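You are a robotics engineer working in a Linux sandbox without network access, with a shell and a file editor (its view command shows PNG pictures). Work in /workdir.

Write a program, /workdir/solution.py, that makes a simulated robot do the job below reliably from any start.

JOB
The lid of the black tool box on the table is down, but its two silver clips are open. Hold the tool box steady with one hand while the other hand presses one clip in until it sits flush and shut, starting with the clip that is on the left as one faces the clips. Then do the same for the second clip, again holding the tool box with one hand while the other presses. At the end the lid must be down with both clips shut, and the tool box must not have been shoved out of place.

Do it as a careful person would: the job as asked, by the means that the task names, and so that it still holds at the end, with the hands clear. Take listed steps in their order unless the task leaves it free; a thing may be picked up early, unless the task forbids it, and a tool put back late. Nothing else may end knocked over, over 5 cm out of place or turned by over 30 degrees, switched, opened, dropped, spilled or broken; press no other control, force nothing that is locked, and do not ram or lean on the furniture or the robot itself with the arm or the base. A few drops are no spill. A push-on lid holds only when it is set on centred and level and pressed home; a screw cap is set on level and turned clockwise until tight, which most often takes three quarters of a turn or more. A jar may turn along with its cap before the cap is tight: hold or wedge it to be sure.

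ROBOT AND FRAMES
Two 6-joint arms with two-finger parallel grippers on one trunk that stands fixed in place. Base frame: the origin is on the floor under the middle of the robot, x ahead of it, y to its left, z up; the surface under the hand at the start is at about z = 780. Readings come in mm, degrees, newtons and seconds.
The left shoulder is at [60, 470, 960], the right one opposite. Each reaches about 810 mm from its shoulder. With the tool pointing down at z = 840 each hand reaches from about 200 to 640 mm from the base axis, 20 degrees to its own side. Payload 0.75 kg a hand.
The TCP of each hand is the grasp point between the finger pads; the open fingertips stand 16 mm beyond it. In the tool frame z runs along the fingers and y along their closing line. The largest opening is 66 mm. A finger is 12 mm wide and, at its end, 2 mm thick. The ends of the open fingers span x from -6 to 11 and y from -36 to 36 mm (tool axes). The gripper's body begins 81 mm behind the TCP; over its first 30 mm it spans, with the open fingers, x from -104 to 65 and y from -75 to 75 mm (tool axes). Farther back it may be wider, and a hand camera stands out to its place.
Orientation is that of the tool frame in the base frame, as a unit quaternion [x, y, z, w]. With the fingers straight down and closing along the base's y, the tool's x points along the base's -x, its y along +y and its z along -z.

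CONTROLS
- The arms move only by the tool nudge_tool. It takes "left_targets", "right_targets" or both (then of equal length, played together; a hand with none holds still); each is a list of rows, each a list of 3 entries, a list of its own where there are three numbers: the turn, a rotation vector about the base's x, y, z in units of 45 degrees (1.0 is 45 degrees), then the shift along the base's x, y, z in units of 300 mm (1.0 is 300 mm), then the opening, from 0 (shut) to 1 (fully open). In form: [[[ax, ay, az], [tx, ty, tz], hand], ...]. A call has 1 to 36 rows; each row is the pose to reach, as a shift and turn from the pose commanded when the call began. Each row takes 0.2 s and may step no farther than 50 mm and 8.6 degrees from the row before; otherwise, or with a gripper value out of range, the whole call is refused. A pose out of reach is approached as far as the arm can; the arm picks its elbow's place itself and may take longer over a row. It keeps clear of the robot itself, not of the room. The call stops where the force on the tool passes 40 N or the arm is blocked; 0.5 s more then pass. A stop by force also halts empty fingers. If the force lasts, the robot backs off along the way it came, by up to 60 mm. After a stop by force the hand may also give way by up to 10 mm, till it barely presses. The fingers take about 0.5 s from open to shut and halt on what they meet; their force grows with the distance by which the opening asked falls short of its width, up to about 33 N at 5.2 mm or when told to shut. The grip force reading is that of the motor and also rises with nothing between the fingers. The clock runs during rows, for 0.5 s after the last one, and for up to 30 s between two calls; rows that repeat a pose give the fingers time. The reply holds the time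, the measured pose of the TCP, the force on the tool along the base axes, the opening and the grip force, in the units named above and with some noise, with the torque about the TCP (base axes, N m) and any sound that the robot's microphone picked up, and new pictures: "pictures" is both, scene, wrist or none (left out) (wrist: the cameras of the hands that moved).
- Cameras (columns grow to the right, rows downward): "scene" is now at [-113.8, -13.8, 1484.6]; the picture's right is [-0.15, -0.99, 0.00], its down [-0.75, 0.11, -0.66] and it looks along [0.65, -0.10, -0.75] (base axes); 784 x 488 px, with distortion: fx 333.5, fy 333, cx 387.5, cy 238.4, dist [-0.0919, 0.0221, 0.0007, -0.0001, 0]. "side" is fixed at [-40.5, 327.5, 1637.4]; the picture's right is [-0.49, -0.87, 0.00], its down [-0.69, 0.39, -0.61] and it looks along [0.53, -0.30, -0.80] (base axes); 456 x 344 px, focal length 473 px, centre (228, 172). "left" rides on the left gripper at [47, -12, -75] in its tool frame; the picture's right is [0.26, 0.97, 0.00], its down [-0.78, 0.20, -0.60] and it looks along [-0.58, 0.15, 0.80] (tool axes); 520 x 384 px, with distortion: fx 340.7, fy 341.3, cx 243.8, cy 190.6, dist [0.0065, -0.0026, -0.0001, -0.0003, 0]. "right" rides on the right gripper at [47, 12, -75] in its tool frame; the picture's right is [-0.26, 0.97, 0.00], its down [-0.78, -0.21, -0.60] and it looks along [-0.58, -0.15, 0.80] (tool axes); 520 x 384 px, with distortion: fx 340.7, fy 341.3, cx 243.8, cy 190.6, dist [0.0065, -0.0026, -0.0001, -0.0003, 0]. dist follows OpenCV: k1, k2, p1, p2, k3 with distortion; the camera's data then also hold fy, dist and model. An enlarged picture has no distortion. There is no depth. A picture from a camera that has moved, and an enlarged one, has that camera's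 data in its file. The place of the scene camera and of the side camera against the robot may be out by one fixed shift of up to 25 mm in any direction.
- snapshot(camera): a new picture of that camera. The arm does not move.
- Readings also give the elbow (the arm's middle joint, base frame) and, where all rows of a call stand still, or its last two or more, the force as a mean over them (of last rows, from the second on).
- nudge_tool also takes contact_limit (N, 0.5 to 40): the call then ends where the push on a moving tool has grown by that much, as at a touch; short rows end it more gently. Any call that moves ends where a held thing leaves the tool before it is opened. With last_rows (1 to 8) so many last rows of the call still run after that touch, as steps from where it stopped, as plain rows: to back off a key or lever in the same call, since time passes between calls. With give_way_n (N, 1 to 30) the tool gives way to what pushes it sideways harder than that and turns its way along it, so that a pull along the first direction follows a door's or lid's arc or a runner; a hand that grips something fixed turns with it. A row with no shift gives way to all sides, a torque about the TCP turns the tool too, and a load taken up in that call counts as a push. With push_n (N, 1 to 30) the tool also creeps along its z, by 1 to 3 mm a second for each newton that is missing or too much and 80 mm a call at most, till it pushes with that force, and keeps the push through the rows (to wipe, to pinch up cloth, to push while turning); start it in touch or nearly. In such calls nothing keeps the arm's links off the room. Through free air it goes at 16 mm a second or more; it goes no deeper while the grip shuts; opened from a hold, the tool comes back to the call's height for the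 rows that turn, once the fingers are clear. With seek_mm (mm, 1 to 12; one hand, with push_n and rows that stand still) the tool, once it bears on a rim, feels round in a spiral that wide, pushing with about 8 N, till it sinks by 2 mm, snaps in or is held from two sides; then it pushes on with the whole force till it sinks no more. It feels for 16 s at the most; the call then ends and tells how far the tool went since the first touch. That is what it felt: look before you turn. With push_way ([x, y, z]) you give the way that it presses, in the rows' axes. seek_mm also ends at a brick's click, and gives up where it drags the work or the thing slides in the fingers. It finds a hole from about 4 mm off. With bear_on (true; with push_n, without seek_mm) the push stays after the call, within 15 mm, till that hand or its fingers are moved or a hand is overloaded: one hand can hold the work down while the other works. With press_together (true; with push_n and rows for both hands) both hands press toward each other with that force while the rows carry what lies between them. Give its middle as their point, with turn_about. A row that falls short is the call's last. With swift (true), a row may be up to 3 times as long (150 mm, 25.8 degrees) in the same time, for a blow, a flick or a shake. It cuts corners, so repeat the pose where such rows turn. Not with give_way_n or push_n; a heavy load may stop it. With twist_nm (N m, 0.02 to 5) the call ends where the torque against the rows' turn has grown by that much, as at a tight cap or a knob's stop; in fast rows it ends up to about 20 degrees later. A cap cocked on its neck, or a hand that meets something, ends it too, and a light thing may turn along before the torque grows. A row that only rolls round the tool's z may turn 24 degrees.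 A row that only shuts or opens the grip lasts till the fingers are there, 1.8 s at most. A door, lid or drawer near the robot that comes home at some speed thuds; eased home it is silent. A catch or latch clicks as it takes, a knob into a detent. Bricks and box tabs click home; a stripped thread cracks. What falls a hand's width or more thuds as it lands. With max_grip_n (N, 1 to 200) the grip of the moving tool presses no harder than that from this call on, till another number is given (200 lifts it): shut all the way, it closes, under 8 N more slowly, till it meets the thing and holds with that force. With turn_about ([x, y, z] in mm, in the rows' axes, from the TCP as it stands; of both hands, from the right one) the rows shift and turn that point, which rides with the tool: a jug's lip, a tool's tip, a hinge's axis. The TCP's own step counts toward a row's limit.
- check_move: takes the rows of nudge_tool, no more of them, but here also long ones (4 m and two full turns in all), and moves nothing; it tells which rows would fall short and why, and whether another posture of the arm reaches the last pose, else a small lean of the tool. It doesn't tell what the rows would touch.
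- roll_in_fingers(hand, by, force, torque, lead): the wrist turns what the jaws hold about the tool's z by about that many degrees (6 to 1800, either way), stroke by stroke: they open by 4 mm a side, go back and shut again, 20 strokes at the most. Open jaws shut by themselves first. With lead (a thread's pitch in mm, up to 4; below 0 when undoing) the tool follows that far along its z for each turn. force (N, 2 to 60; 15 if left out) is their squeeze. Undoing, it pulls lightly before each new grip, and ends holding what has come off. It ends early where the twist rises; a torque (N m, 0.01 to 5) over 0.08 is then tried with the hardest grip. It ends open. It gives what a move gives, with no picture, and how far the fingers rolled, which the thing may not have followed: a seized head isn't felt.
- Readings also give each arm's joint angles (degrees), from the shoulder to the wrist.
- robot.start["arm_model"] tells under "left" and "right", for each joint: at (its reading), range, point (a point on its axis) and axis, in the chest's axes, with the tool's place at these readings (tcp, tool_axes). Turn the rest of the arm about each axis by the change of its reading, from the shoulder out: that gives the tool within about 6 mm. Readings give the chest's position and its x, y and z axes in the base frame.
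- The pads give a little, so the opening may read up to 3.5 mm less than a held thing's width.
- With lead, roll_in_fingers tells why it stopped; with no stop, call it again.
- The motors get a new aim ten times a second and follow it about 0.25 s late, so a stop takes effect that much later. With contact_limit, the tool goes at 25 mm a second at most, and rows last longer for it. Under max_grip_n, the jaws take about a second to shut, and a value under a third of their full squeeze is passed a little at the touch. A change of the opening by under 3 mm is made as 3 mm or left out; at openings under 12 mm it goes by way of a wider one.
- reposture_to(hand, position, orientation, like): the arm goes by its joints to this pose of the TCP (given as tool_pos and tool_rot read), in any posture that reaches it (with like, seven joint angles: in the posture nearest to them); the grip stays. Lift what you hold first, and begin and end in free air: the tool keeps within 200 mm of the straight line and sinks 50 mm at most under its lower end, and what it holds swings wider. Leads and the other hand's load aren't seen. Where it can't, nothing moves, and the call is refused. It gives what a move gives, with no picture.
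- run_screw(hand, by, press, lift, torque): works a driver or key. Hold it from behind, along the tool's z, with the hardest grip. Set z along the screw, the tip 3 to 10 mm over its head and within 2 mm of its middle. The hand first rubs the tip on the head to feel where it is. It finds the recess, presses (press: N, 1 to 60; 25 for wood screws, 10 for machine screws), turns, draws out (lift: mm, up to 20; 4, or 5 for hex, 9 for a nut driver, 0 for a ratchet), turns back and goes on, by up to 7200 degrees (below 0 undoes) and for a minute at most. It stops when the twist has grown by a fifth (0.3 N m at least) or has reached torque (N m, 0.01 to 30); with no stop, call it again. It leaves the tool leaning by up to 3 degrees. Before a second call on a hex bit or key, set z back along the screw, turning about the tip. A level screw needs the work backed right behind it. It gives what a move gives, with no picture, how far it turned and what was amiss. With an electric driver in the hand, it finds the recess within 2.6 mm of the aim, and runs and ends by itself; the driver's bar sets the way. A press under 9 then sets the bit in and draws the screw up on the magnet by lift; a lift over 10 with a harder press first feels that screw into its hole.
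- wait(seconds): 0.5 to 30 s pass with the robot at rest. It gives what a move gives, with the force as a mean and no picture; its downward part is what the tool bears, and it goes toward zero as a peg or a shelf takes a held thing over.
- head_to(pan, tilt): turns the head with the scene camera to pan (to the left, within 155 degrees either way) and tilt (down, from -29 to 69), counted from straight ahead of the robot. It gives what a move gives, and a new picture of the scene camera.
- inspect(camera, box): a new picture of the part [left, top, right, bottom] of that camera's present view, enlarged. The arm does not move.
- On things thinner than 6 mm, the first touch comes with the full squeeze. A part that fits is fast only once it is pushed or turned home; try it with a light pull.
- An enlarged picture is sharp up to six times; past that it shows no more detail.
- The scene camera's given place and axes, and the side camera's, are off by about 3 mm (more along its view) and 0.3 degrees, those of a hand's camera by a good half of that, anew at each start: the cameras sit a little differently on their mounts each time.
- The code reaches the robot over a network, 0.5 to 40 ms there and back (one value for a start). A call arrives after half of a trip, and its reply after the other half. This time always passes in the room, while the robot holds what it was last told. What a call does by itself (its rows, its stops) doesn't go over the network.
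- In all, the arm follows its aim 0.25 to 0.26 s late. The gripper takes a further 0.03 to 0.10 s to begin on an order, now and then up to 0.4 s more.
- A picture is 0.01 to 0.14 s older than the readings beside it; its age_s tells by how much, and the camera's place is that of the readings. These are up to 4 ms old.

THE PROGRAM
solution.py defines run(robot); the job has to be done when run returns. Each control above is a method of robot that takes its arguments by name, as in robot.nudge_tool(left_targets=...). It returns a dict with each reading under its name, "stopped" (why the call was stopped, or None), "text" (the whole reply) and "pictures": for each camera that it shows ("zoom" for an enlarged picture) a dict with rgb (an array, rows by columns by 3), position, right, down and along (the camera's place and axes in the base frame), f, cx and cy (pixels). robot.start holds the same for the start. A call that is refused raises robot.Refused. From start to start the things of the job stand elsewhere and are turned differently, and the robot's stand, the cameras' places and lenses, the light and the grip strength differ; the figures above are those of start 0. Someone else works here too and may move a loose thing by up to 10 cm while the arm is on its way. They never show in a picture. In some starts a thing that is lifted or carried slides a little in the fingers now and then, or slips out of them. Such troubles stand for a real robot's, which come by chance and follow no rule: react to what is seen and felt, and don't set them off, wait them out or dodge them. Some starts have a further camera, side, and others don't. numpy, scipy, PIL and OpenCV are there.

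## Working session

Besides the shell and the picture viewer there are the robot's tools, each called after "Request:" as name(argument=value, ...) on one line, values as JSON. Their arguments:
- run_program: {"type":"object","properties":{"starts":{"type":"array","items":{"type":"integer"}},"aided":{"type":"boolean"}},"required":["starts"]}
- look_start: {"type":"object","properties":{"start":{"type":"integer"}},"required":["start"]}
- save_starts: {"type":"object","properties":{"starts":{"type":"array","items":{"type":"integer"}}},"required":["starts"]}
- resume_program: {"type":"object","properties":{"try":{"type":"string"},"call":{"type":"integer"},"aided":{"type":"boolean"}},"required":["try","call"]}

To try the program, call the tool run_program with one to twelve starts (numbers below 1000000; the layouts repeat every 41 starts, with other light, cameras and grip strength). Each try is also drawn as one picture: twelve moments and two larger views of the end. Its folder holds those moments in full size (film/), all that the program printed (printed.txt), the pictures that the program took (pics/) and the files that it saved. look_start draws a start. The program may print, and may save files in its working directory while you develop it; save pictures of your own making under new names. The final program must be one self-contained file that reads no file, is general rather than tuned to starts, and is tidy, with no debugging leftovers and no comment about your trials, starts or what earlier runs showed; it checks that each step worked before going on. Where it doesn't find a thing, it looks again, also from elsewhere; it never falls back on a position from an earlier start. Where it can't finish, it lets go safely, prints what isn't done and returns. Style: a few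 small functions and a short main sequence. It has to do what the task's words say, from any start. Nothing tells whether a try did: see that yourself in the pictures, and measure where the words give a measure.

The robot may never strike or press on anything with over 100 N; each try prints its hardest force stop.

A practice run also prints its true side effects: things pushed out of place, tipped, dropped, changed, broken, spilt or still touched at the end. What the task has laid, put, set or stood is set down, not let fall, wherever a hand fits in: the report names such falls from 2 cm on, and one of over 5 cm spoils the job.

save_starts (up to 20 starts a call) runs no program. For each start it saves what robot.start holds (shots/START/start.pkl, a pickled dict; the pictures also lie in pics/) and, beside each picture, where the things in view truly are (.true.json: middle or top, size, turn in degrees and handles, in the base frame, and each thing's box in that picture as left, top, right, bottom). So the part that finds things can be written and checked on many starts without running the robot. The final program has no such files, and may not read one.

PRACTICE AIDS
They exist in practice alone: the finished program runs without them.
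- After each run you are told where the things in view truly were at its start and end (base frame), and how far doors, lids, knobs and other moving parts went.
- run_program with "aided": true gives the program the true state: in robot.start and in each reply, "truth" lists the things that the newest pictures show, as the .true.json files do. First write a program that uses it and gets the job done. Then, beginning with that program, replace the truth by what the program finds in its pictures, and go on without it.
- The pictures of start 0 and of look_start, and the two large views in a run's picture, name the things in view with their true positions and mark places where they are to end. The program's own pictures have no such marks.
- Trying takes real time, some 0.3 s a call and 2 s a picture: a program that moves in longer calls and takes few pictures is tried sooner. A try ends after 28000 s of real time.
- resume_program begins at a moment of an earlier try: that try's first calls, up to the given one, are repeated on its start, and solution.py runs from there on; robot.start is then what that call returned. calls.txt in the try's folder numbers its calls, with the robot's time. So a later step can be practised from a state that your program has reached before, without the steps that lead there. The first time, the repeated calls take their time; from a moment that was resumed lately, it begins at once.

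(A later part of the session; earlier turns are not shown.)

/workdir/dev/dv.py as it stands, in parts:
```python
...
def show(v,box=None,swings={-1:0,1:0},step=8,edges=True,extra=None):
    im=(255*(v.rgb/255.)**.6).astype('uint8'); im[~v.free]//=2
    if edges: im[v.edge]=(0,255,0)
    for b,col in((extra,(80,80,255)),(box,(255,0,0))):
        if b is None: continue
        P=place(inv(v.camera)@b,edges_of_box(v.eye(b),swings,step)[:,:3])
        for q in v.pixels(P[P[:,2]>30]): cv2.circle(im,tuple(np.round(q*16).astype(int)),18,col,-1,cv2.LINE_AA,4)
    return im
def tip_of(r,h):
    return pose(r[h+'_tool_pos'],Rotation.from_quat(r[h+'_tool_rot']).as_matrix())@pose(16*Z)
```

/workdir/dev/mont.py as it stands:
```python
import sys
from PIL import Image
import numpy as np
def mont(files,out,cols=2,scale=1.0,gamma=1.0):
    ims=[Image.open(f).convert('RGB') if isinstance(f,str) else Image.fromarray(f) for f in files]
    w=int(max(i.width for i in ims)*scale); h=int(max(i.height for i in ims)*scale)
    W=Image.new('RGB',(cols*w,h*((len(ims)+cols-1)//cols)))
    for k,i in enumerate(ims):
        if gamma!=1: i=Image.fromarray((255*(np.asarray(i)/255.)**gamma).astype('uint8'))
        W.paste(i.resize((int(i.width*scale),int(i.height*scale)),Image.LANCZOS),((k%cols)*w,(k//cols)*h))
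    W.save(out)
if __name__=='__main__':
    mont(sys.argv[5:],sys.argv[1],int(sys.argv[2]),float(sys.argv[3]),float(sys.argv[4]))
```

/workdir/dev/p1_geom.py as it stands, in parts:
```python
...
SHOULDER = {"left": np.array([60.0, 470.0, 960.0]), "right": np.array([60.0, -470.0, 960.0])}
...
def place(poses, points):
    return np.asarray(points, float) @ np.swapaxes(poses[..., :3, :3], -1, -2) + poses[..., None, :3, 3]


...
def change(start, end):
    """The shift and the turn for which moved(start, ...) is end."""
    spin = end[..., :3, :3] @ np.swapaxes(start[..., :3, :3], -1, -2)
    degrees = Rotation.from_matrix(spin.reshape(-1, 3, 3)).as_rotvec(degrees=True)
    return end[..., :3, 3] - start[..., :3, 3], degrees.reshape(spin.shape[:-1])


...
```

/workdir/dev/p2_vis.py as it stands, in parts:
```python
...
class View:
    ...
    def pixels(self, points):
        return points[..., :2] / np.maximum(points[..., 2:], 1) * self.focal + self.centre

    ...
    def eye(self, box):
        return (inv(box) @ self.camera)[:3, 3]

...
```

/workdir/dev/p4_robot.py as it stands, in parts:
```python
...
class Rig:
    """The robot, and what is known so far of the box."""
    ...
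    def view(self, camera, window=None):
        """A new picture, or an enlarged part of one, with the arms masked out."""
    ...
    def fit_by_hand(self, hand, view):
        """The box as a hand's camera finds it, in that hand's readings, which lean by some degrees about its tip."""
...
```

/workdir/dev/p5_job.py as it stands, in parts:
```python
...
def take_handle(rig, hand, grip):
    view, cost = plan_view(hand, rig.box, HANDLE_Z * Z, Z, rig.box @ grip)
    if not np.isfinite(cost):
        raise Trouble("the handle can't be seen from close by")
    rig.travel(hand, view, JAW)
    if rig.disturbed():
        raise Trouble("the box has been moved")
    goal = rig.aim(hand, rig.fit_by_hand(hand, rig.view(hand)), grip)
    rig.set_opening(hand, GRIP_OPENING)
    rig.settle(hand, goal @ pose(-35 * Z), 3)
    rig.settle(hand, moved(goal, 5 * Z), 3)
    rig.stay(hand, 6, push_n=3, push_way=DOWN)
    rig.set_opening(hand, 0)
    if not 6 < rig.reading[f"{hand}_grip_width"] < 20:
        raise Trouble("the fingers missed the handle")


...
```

Request:
run_program(starts=[14,6], aided=true)

```text
start 14: the program ran to its end; ended at 441 s after 301 calls; force stops 0; side effects: none; picture: runs/013_start14/film.png
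truly, at the start (base frame, mm): tool box middle [461.0, 31.0, 842.0], turned 71.0 degrees; left tool box hook middle [526.0, -131.0, 870.0], turned to 90.0 degrees (shut 0.0, open 90.0); right tool box hook middle [613.0, 118.0, 870.0], turned to 90.0 degrees (shut 0.0, open 90.0); tool box lid middle [466.0, 29.0, 946.0], turned to -0.0 degrees (shut 0.0, open 105.0)
truly, at the end (base frame, mm): tool box middle [464.0, 31.0, 842.0], turned 70.0 degrees; left tool box hook middle [531.0, -120.0, 900.0], turned to 0.6 degrees (shut 0.0, open 90.0); right tool box hook middle [618.0, 114.0, 870.0], turned to 90.0 degrees (shut 0.0, open 90.0)
truly, parts that move: left tool box hook turns from 0 (shut) to 90 (open) degrees: 90 at the start, -0 to 90 on the way, 0.6 at the end; right tool box hook turns from 0 (shut) to 90 (open) degrees: 90 at the start, 90 to 90 on the way, 90 at the end; tool box lid turns from 0 (shut) to 105 (open) degrees: -0 at the start, -0 to -0 on the way, -0 at the end
0, 97.0), 0.4, 90.0, -0.0]
shutting the right clip: the clip is out of reach
locate #185 [430.1  52.6  96.6] 0.67 [(430.0, 53.0, 97.0), 0.4, 90.0, -0.0]
plan_s [428.1  51.   97.9] [-34.6  20.   27. ]
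locate #189 [430.   52.6  96.5] 0.68 [(430.0, 53.0, 97.0), 0.4, 90.0, -0.0]
fit_by #190 left 0.67 [-0.9  2.7 -0.2] [ 1.6 -3.6 -2.3]
take_h left [-6.8  0.  -7.3] [ 0.1 -0.4 -2.6] 10.2
locate #197 [429.9  52.4  96.5] 0.69 [(430.0, 53.0, 97.0), 0.4, 90.0, -0.0]
locate #204 [429.6  51.6  96.5] 0.67 [(429.0, 53.0, 97.0), 0.4, 90.0, -0.0]
shutting the right clip: the clip is out of reach
locate #205 [429.6  51.7  96.5] 0.67 [(429.0, 53.0, 97.0), 0.4, 90.0, -0.0]
plan_s [428.1  51.   97.9] [-34.6  20.   27. ]
locate #209 [429.5  52.7  96.5] 0.68 [(429.0, 53.0, 97.0), 0.4, 90.0, -0.0]
fit_by #210 left 0.65 [1.1 1.6 0.6] [ 1.5 -3.  -2.1]
take_h left [-6.8  0.  -7.3] [ 1.5 -2.9 -2.9] 10.1
locate #219 [430.5  52.5  96.5] 0.68 [(430.0, 52.0, 97.0), 0.4, 90.0, -0.0]
locate #226 [430.2  52.2  96.5] 0.66 [(430.0, 52.0, 97.0), 0.4, 90.0, -0.0]
shutting the right clip: the clip is out of reach
locate #227 [430.2  52.3  96.5] 0.67 [(430.0, 52.0, 97.0), 0.4, 90.0, -0.0]
plan_s [428.1  51.   97.9] [-34.6  20.   27. ]
locate #231 [430.3  52.4  96.5] 0.68 [(430.0, 52.0, 97.0), 0.4, 90.0, -0.0]
fit_by #232 left 0.64 [-0.3  1.3 -0.4] [ 1.  -3.9 -2.8]
take_h left [-6.8  0.  -7.3] [ 1.4 -3.4 -2.6] 10.2
locate #240 [431.5  51.6  96.6] 0.70 [(431.0, 52.0, 97.0), 0.4, 90.0, -0.0]
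locate #247 [431.5  51.3  96.6] 0.68 [(431.0, 52.0, 97.0), 0.4, 90.0, -0.0]
shutting the right clip: the clip is out of reach
locate #248 [431.5  51.5  96.6] 0.68 [(431.0, 52.0, 97.0), 0.4, 90.0, -0.0]
locate #251 [431.4  51.5  96.6] 0.68 [(431.0, 52.0, 97.0), 0.4, 90.0, -0.0]
fit_by #252 right 0.61 [ 5.4 -2.2  2.6] [ 0.7 -0.6 -0.4]
take_h right [ 7.7 -0.9 -6.4] [5.4 0.6 4.5] 10.9
locate #259 [432.2  51.9  96.6] 0.68 [(432.0, 52.0, 97.0), 0.5, 90.0, -0.0]
locate #268 [454.1  37.2  90.4] 0.70 [(454.0, 37.0, 91.0), 0.5, 90.0, -0.0]
locate #273 [469.7  26.2  86.6] 0.69 [(469.0, 27.0, 87.0), 0.5, 90.0, -0.0]
locate #278 [486.2  34.7  82.2] 0.69 [(486.0, 36.0, 82.0), 0.5, 90.0, -0.0]
locate #283 [455.7  34.4  71.9] 0.69 [(455.0, 35.0, 72.0), 0.5, 90.0, -0.0]
locate #288 [457.   35.2  71.5] 0.70 [(456.0, 36.0, 72.0), 0.6, 90.0, -0.0]
locate #293 [465.5  29.8  69.4] 0.67 [(465.0, 31.0, 70.0), 0.6, 90.0, -0.0]
locate #301 [466.2  31.   69.4] 0.67 [(464.0, 31.0, 70.0), 0.6, 90.0, -0.0]
Not done: shutting the right clip

start 6: the program ran to its end; ended at 181 s after 119 calls; force stops 0; side effects: none; picture: runs/013_start6/film.png
truly, at the start (base frame, mm): tool box middle [440.0, 1.0, 842.0], turned 18.0 degrees; left tool box hook middle [350.0, -149.0, 870.0], turned to 90.0 degrees (shut 0.0, open 90.0); right tool box hook middle [601.0, -67.0, 870.0], turned to 90.0 degrees (shut 0.0, open 90.0); tool box lid middle [442.0, -4.0, 946.0], turned to -0.0 degrees (shut 0.0, open 105.0)
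truly, at the end (base frame, mm): tool box middle [441.0, 0.0, 842.0], turned 18.0 degrees; left tool box hook middle [364.0, -146.0, 900.0], turned to 0.3 degrees (shut 0.0, open 90.0); right tool box hook middle [590.0, -72.0, 900.0], turned to 0.1 degrees (shut 0.0, open 90.0)
truly, parts that move: left tool box hook turns from 0 (shut) to 90 (open) degrees: 90 at the start, -0 to 90 on the way, 0.3 at the end; right tool box hook turns from 0 (shut) to 90 (open) degrees: 90 at the start, -0 to 90 on the way, 0.1 at the end; tool box lid turns from 0 (shut) to 105 (open) degrees: -0 at the start, -0 to -0 on the way, -0 at the end; swing handle turns from 0 (shut) to 50 (open) degrees: 38 at the start, 38 to 38 on the way, 38 at the end
locate #9 [460.7 -10.5  17.7] 0.57 [(440.0, 1.0, 18.0), 90.0, 90.0, -0.0]
locate #11 [460.5 -10.5  17.7] 0.56 [(440.0, 1.0, 18.0), 90.0, 90.0, -0.0]
fit_by #12 right 0.57 [  6.    2.3 -12.9] [ 6.8  3.3 -2.7]
locate #14 [466.6  -8.1  17.7] 0.56 [(440.0, 1.0, 18.0), 90.0, 90.0, -0.0]
locate #17 [466.9  -8.   17.6] 0.56 [(440.0, 1.0, 18.0), 90.0, 90.0, -0.0]
hold_b left [-50.  52.] [ 1.5 -0.6  2.5]
locate #22 [466.8  -8.3  17.6] 0.54 [(440.0, 1.0, 18.0), 90.0, 90.0, -0.0]
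fit_by #23 right 0.62 [-20.2   6.2   1.2] [ 0.5  2.4 -1.7]
read_s 0.0 0.65 [(440.0, 1.0, 18.0), 90.0, 90.0, -0.0]
fit_by #23 right 0.62 [-20.2   6.2   1.1] [ 0.5  2.4 -1.7]
read_s 0.0 0.65 [(440.0, 1.0, 18.0), 90.0, 90.0, -0.0]
press right c44 z[-2.1  8.4 -5. ] x[-9.8 -1.5  1.5] r428
fit_by #50 right 0.56 [-19.8   7.1   0.5] [ 0.5  2.1 -2.1]
read_s 90.0 0.51 [(441.0, 1.0, 18.0), 0.0, 90.0, -0.0]
fit_by #50 right 0.56 [-19.8   7.1   0.5] [ 0.5  2.1 -2.1]
read_s 90.0 0.51 [(441.0, 1.0, 18.0), 0.0, 90.0, -0.0]
locate #59 [467.4  -8.4  17.7] 0.56 [(441.0, 1.0, 18.0), 0.1, 90.0, -0.0]
locate #60 [467.4  -8.5  17.8] 0.56 [(441.0, 1.0, 18.0), 0.1, 90.0, -0.0]
locate #63 [467.6  -8.7  17.6] 0.55 [(441.0, 1.0, 18.0), 0.1, 90.0, -0.0]
hold_b left [-50.  52.] [-0.  -3.   2.4]
locate #68 [467.7  -8.4  17.7] 0.54 [(441.0, 1.0, 18.0), 0.1, 90.0, -0.0]
fit_by #69 right 0.55 [-18.    5.    1.4] [ 1.5  2.6 -0.6]
read_s 0.0 0.57 [(441.0, 1.0, 18.0), 0.1, 90.0, -0.0]
fit_by #69 right 0.55 [-18.    5.    1.4] [ 1.5  2.6 -0.6]
read_s 0.0 0.57 [(441.0, 1.0, 18.0), 0.1, 90.0, -0.0]
press right c95 z[ 6.4  6.6 -4.1] x[-6.6  7.4  1.6] r538
fit_by #109 right 0.56 [-19.    3.1   2.2] [ 1.5  2.8 -0.7]
read_s 90.0 0.59 [(441.0, 0.0, 18.0), 0.3, 0.0, -0.0]
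fit_by #109 right 0.56 [-19.    3.    2.3] [ 1.5  2.8 -0.6]
read_s 90.0 0.59 [(441.0, 0.0, 18.0), 0.3, 0.0, -0.0]
locate #118 [467.9  -9.   17.7] 0.56 [(441.0, 0.0, 18.0), 0.3, 0.1, -0.0]
locate #119 [468.   -9.   17.7] 0.56 [(441.0, 0.0, 18.0), 0.3, 0.1, -0.0]
Both clips are shut and the box is in its place.
```

```bash
cd /workdir/dev; cat > t8.py <<'E'
from dv import *
def views(run,cams=('left','right')):
    LOG=pickle.load(open(glob.glob(f'/workdir/runs/{run}*')[0]+'/log.pkl','rb'))
    for k,(c,a,r,op,sw,box,shift,reading) in enumerate(LOG):
        if c=='snapshot' and a['camera'] in cams:
            class Fake:
                class Refused(Exception): pass
                start=reading
            h=a['camera']; f=Fake(); f.snapshot=lambda **k:r; rig=Rig(f); rig.box=box; rig.opening=op; rig.swings=sw; rig.scene_shift=shift
            yield rig,h,rig.view(h),r
if __name__=='__main__':
    ims=[]
    for spec in sys.argv[1:]:
        run,*idx=spec.split(':')
        for k,(rig,h,v,r) in enumerate(views(run)):
            if idx and str(k) not in idx: continue
            try: seen=rig.fit_by_hand(h,v)
            except Trouble: seen=None
            ims.append(show(v,seen,rig.swings,5,edges=False,extra=rig.box))
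    mont(ims,'../pics/m.png',3)
E
head -32 ../runs/013_start14/printed.txt | cut -c1-150; python3 t8.py 013_start6:0:3 013_start14:0:1:3:4
```

```text
locate #8 [480.4  29.5  70.9] 0.67 [(461.0, 31.0, 71.0), 90.0, 90.0, -0.0]
locate #10 [479.2  27.4  70.7] 0.68 [(461.0, 31.0, 71.0), 90.0, 90.0, -0.0]
fit_by #11 right 0.65 [-17.4   3.   -3.2] [ 0.3 -2.2  0.3]
locate #14 [463.   32.4  70.9] 0.66 [(461.0, 31.0, 71.0), 90.0, 90.0, -0.0]
locate #18 [463.   32.2  70.9] 0.66 [(461.0, 31.0, 71.0), 90.0, 90.0, -0.0]
hold_b left [100.  52.] [ 0.2 -1.3  0.7]
locate #24 [463.1  32.2  70.9] 0.65 [(461.0, 31.0, 71.0), 90.0, 90.0, -0.0]
fit_by #25 right 0.45 [ 4.3 -4.   0.5] [ 0.1 -0.1 -1.1]
read_s 0.0 0.58 [(461.0, 31.0, 71.0), 90.0, 90.0, -0.0]
fit_by #25 right 0.45 [ 4.3 -3.9  0.5] [ 0.1 -0.1 -1.1]
read_s 0.0 0.58 [(461.0, 31.0, 71.0), 90.0, 90.0, -0.0]
press right c72 z[ 8.6  4.  -3.1] x[-2.8 -1.3 -9.5] r526
fit_by #57 right 0.37 [5.  2.2 3.3] [-0.4  0.2 -1.4]
read_s 87.0 0.42 [(461.0, 31.0, 71.0), 0.0, 90.0, -0.0]
fit_by #57 right 0.37 [5.5 3.5 3.5] [-0.5  0.2 -1.4]
read_s 87.0 0.42 [(461.0, 31.0, 71.0), 0.0, 90.0, -0.0]
locate #65 [463.8  32.3  71. ] 0.67 [(461.0, 31.0, 71.0), 0.1, 90.0, -0.0]
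locate #66 [463.8  32.3  71. ] 0.67 [(461.0, 31.0, 71.0), 0.1, 90.0, -0.0]
plan_s [428.1  51.   97.9] [-34.6  20.   27. ]
locate #71 [463.7  32.1  71. ] 0.68 [(461.0, 31.0, 71.0), 0.1, 90.0, -0.0]
fit_by #72 left 0.74 [ 2.1 -0.3 -8.1] [ 0.8 -4.2 -1.6]
take_h left [-6.8 -1.  -7.2] [ 2.3 -2.3 -8.3] 10.8
locate #78 [465.5  30.3  71. ] 0.70 [(463.0, 30.0, 71.0), 0.1, 90.0, -0.0]
locate #83 [425.3  48.1  82. ] 0.69 [(425.0, 50.0, 82.0), 0.1, 90.0, -0.0]
locate #89 [458.6  46.8  91.6] 0.68 [(458.0, 47.0, 92.0), 0.1, 90.0, -0.0]
locate #95 [418.3  48.  103.4] 0.68 [(418.0, 47.0, 103.0), 0.2, 90.0, -0.0]
locate #102 [428.4  51.  100.6] 0.69 [(428.0, 50.0, 101.0), 0.2, 90.0, -0.0]
locate #107 [443.9  57.1  96.2] 0.70 [(444.0, 57.0, 96.0), 0.2, 90.0, -0.0]
locate #113 [428.8  53.4  99.6] 0.69 [(427.0, 52.0, 100.0), 0.2, 90.0, -0.0]
locate #119 [437.2  51.9  97.4] 0.70 [(437.0, 52.0, 97.0), 0.2, 90.0, -0.0]
locate #127 [427.8  53.1  99.7] 0.69 [(427.0, 53.0, 100.0), 0.3, 90.0, -0.0]
locate #136 [442.6  56.9  93.5] 0.69 [(442.0, 57.0, 94.0), 0.3, 90.0, -0.0]
```

View /workdir/pics/m.png

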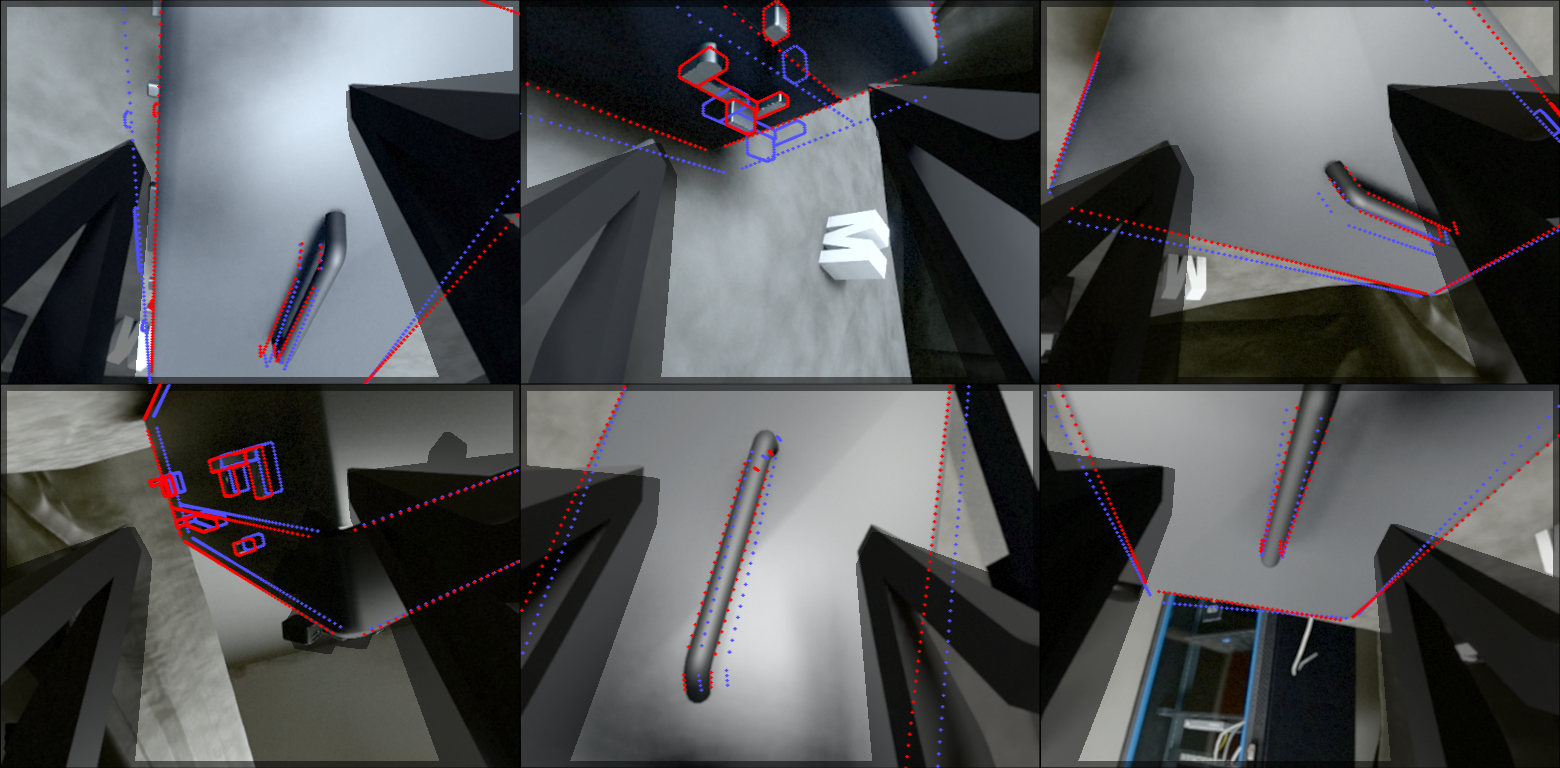

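```bash
cd /workdir/dev; cat > t10.py <<'E'
from dv import *
LOG=pickle.load(open(glob.glob(f'/workdir/runs/{sys.argv[1]}*')[0]+'/log.pkl','rb'))
held=None
for k,(c,a,r,op,sw,box,shift,reading) in enumerate(LOG):
    if c=='snapshot' and a['camera']=='scene':
        hs=[h for h in SHOULDER if op[h]==0 and reading[h+'_grip_width']>5]
        if not hs: held=None; continue
        h=hs[0]; nb=next(L[5] for L in LOG[k+1:]); rel=inv(nb)@tip_of(reading,h)
        if held is None: held=rel; print()
        d,w=change(held,rel); print(h,nb[:2,3],round(np.degrees(np.arctan2(nb[1,0],nb[0,0])),1),'slip',d,w,reading[h+'_grip_width'],reading[h+'_moment'][2])
E
python3 t10.py 013_start14 | awk 'NR<20 || NR>24'; cat > t11.py <<'E'
from t8 import *
ims=[]
for spec in ('013_start14:0','013_start14:3','013_start14:4','013_start6:1'):
    run,*idx=spec.split(':')
    for k,(rig,h,v,r) in enumerate(views(run)):
        if str(k) in idx:
            seen=rig.fit_by_hand(h,v); print(spec,v.eye(seen))
            # rectify onto the plane y=0 of the box
            xs,zs=np.meshgrid(np.arange(-90,90,.2),np.arange(220,165,-.2))
            P=v.pixels(place(inv(v.camera)@seen,np.c_[xs.ravel(),0*xs.ravel(),zs.ravel()])).reshape(*xs.shape,2).astype('f4')
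            im=cv2.remap((255*(v.rgb/255.)**.6).astype('uint8'),P[...,0],P[...,1],cv2.INTER_CUBIC)
            im[::50,:]=(255,0,0); im[:,::50]=(255,0,0); ims.append(im)
box,LOG=pickle.load(open('../runs/012_start19/log.pkl','rb'))
class Fake:
    class Refused(Exception): pass
    start=LOG[0][2]
for c,a,r,op,sw in LOG:
    if 'left_tool_pos' in r: rd=r
    if c=='snapshot' and op[a['camera']]>60:
        h=a['camera']; f=Fake(); f.snapshot=lambda **k:r; rig=Rig(f); rig.reading=rd; rig.box=box; rig.opening=op; rig.swings=sw
        v=rig.view(h); seen=rig.fit_by_hand(h,v); print(v.eye(seen))
        P=v.pixels(place(inv(v.camera)@seen,np.c_[xs.ravel(),0*xs.ravel(),zs.ravel()])).reshape(*xs.shape,2).astype('f4')
        im=cv2.remap((255*(v.rgb/255.)**.6).astype('uint8'),P[...,0],P[...,1],cv2.INTER_CUBIC)
        im[::50,:]=(255,0,0); im[:,::50]=(255,0,0); ims.append(im)
mont([ims[i] for i in (0,3,4,5,6,8)],'../pics/m.png',2)
E
python3 t11.py
```

```text
left [465.5  30.3] 71.0 slip [0. 0. 0.] [0. 0. 0.] 10.8 -0.37
left [425.3  48.1] 82.0 slip [ 4.6 -0.3  2.6] [0.  0.1 9.7] 13.5 -0.59
left [458.6  46.8] 91.6 slip [ 4.  -0.9  3.5] [ 0.4  0.7 10. ] 13.8 -0.61
left [418.3  48. ] 103.4 slip [2.7 1.5 5. ] [ 0.9 -0.3  5.3] 10.9 -0.79
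left [428.4  51. ] 100.6 slip [1.1 3.4 1.8] [ -0.2   0.  -13.5] 17.1 0.73
left [443.9  57.1] 96.2 slip [1.  1.8 1.6] [-0.5 -0.2 -9.6] 14.0 0.86
left [428.8  53.4] 99.6 slip [0.2 2.5 4.6] [1.  0.2 8.3] 12.3 -0.92
left [437.2  51.9] 97.4 slip [-1.1  1.5  2.1] [-0.6  0.1 -8.9] 13.4 1.21
left [427.8  53.1] 99.7 slip [-1.1  1.4  4.1] [ 0.5 -0.3  5.2] 10.8 -0.24
left [442.6  56.9] 93.5 slip [-2.2  0.5  1.6] [-0.3  0.  -5.2] 11.1 0.27
left [423.6  47.3] 98.9 slip [-1.7 -0.1  5.6] [-0.2  0.2 10.3] 13.9 -0.92
left [428.5  50.3] 97.7 slip [-2.8  1.4  2. ] [-0.2  0.1 -7.9] 12.9 1.1

left [430.4  52.6] 96.6 slip [0. 0. 0.] [0. 0. 0.] 10.1 -0.29

left [429.9  52.4] 96.5 slip [0. 0. 0.] [0. 0. 0.] 10.2 -0.33

left [430.5  52.5] 96.5 slip [0. 0. 0.] [0. 0. 0.] 10.1 -0.23
right [469.7  26.2] 86.6 slip [-2.6 -2.8  0.6] [ -0.3  -0.1 -12.6] 14.7 0.86
right [486.2  34.7] 82.2 slip [-1.8 -2.6  0.6] [  0.5  -0.3 -12.7] 15.0 0.72
right [455.7  34.4] 71.9 slip [-0.6  0.6  0.6] [ 0.6  0.1 -6.9] 11.7 0.83
right [457.   35.2] 71.5 slip [-0.2  0.6  0.4] [ 0.1 -0.1 -7.5] 12.1 0.61
right [465.5  29.8] 69.4 slip [-0.   0.9  0.2] [ 0.2 -0.2 -5.7] 11.2 0.77
013_start14:0 [-201.    83.4  319.9]
013_start14:3 [ 51.6  28.9 351.8]
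013_start14:4 [123.4  14.5 298.7]
013_start6:1 [-170.5 -254.5  209.9]
[ 174.  -103.2  324.9]
[-225.9 -261.8  201.2]
[-222.1 -258.8  197.6]
[-174.8 -109.   316.2]
[ 189.8 -255.9  191.8]
[ 182.3 -254.4  187.7]
```

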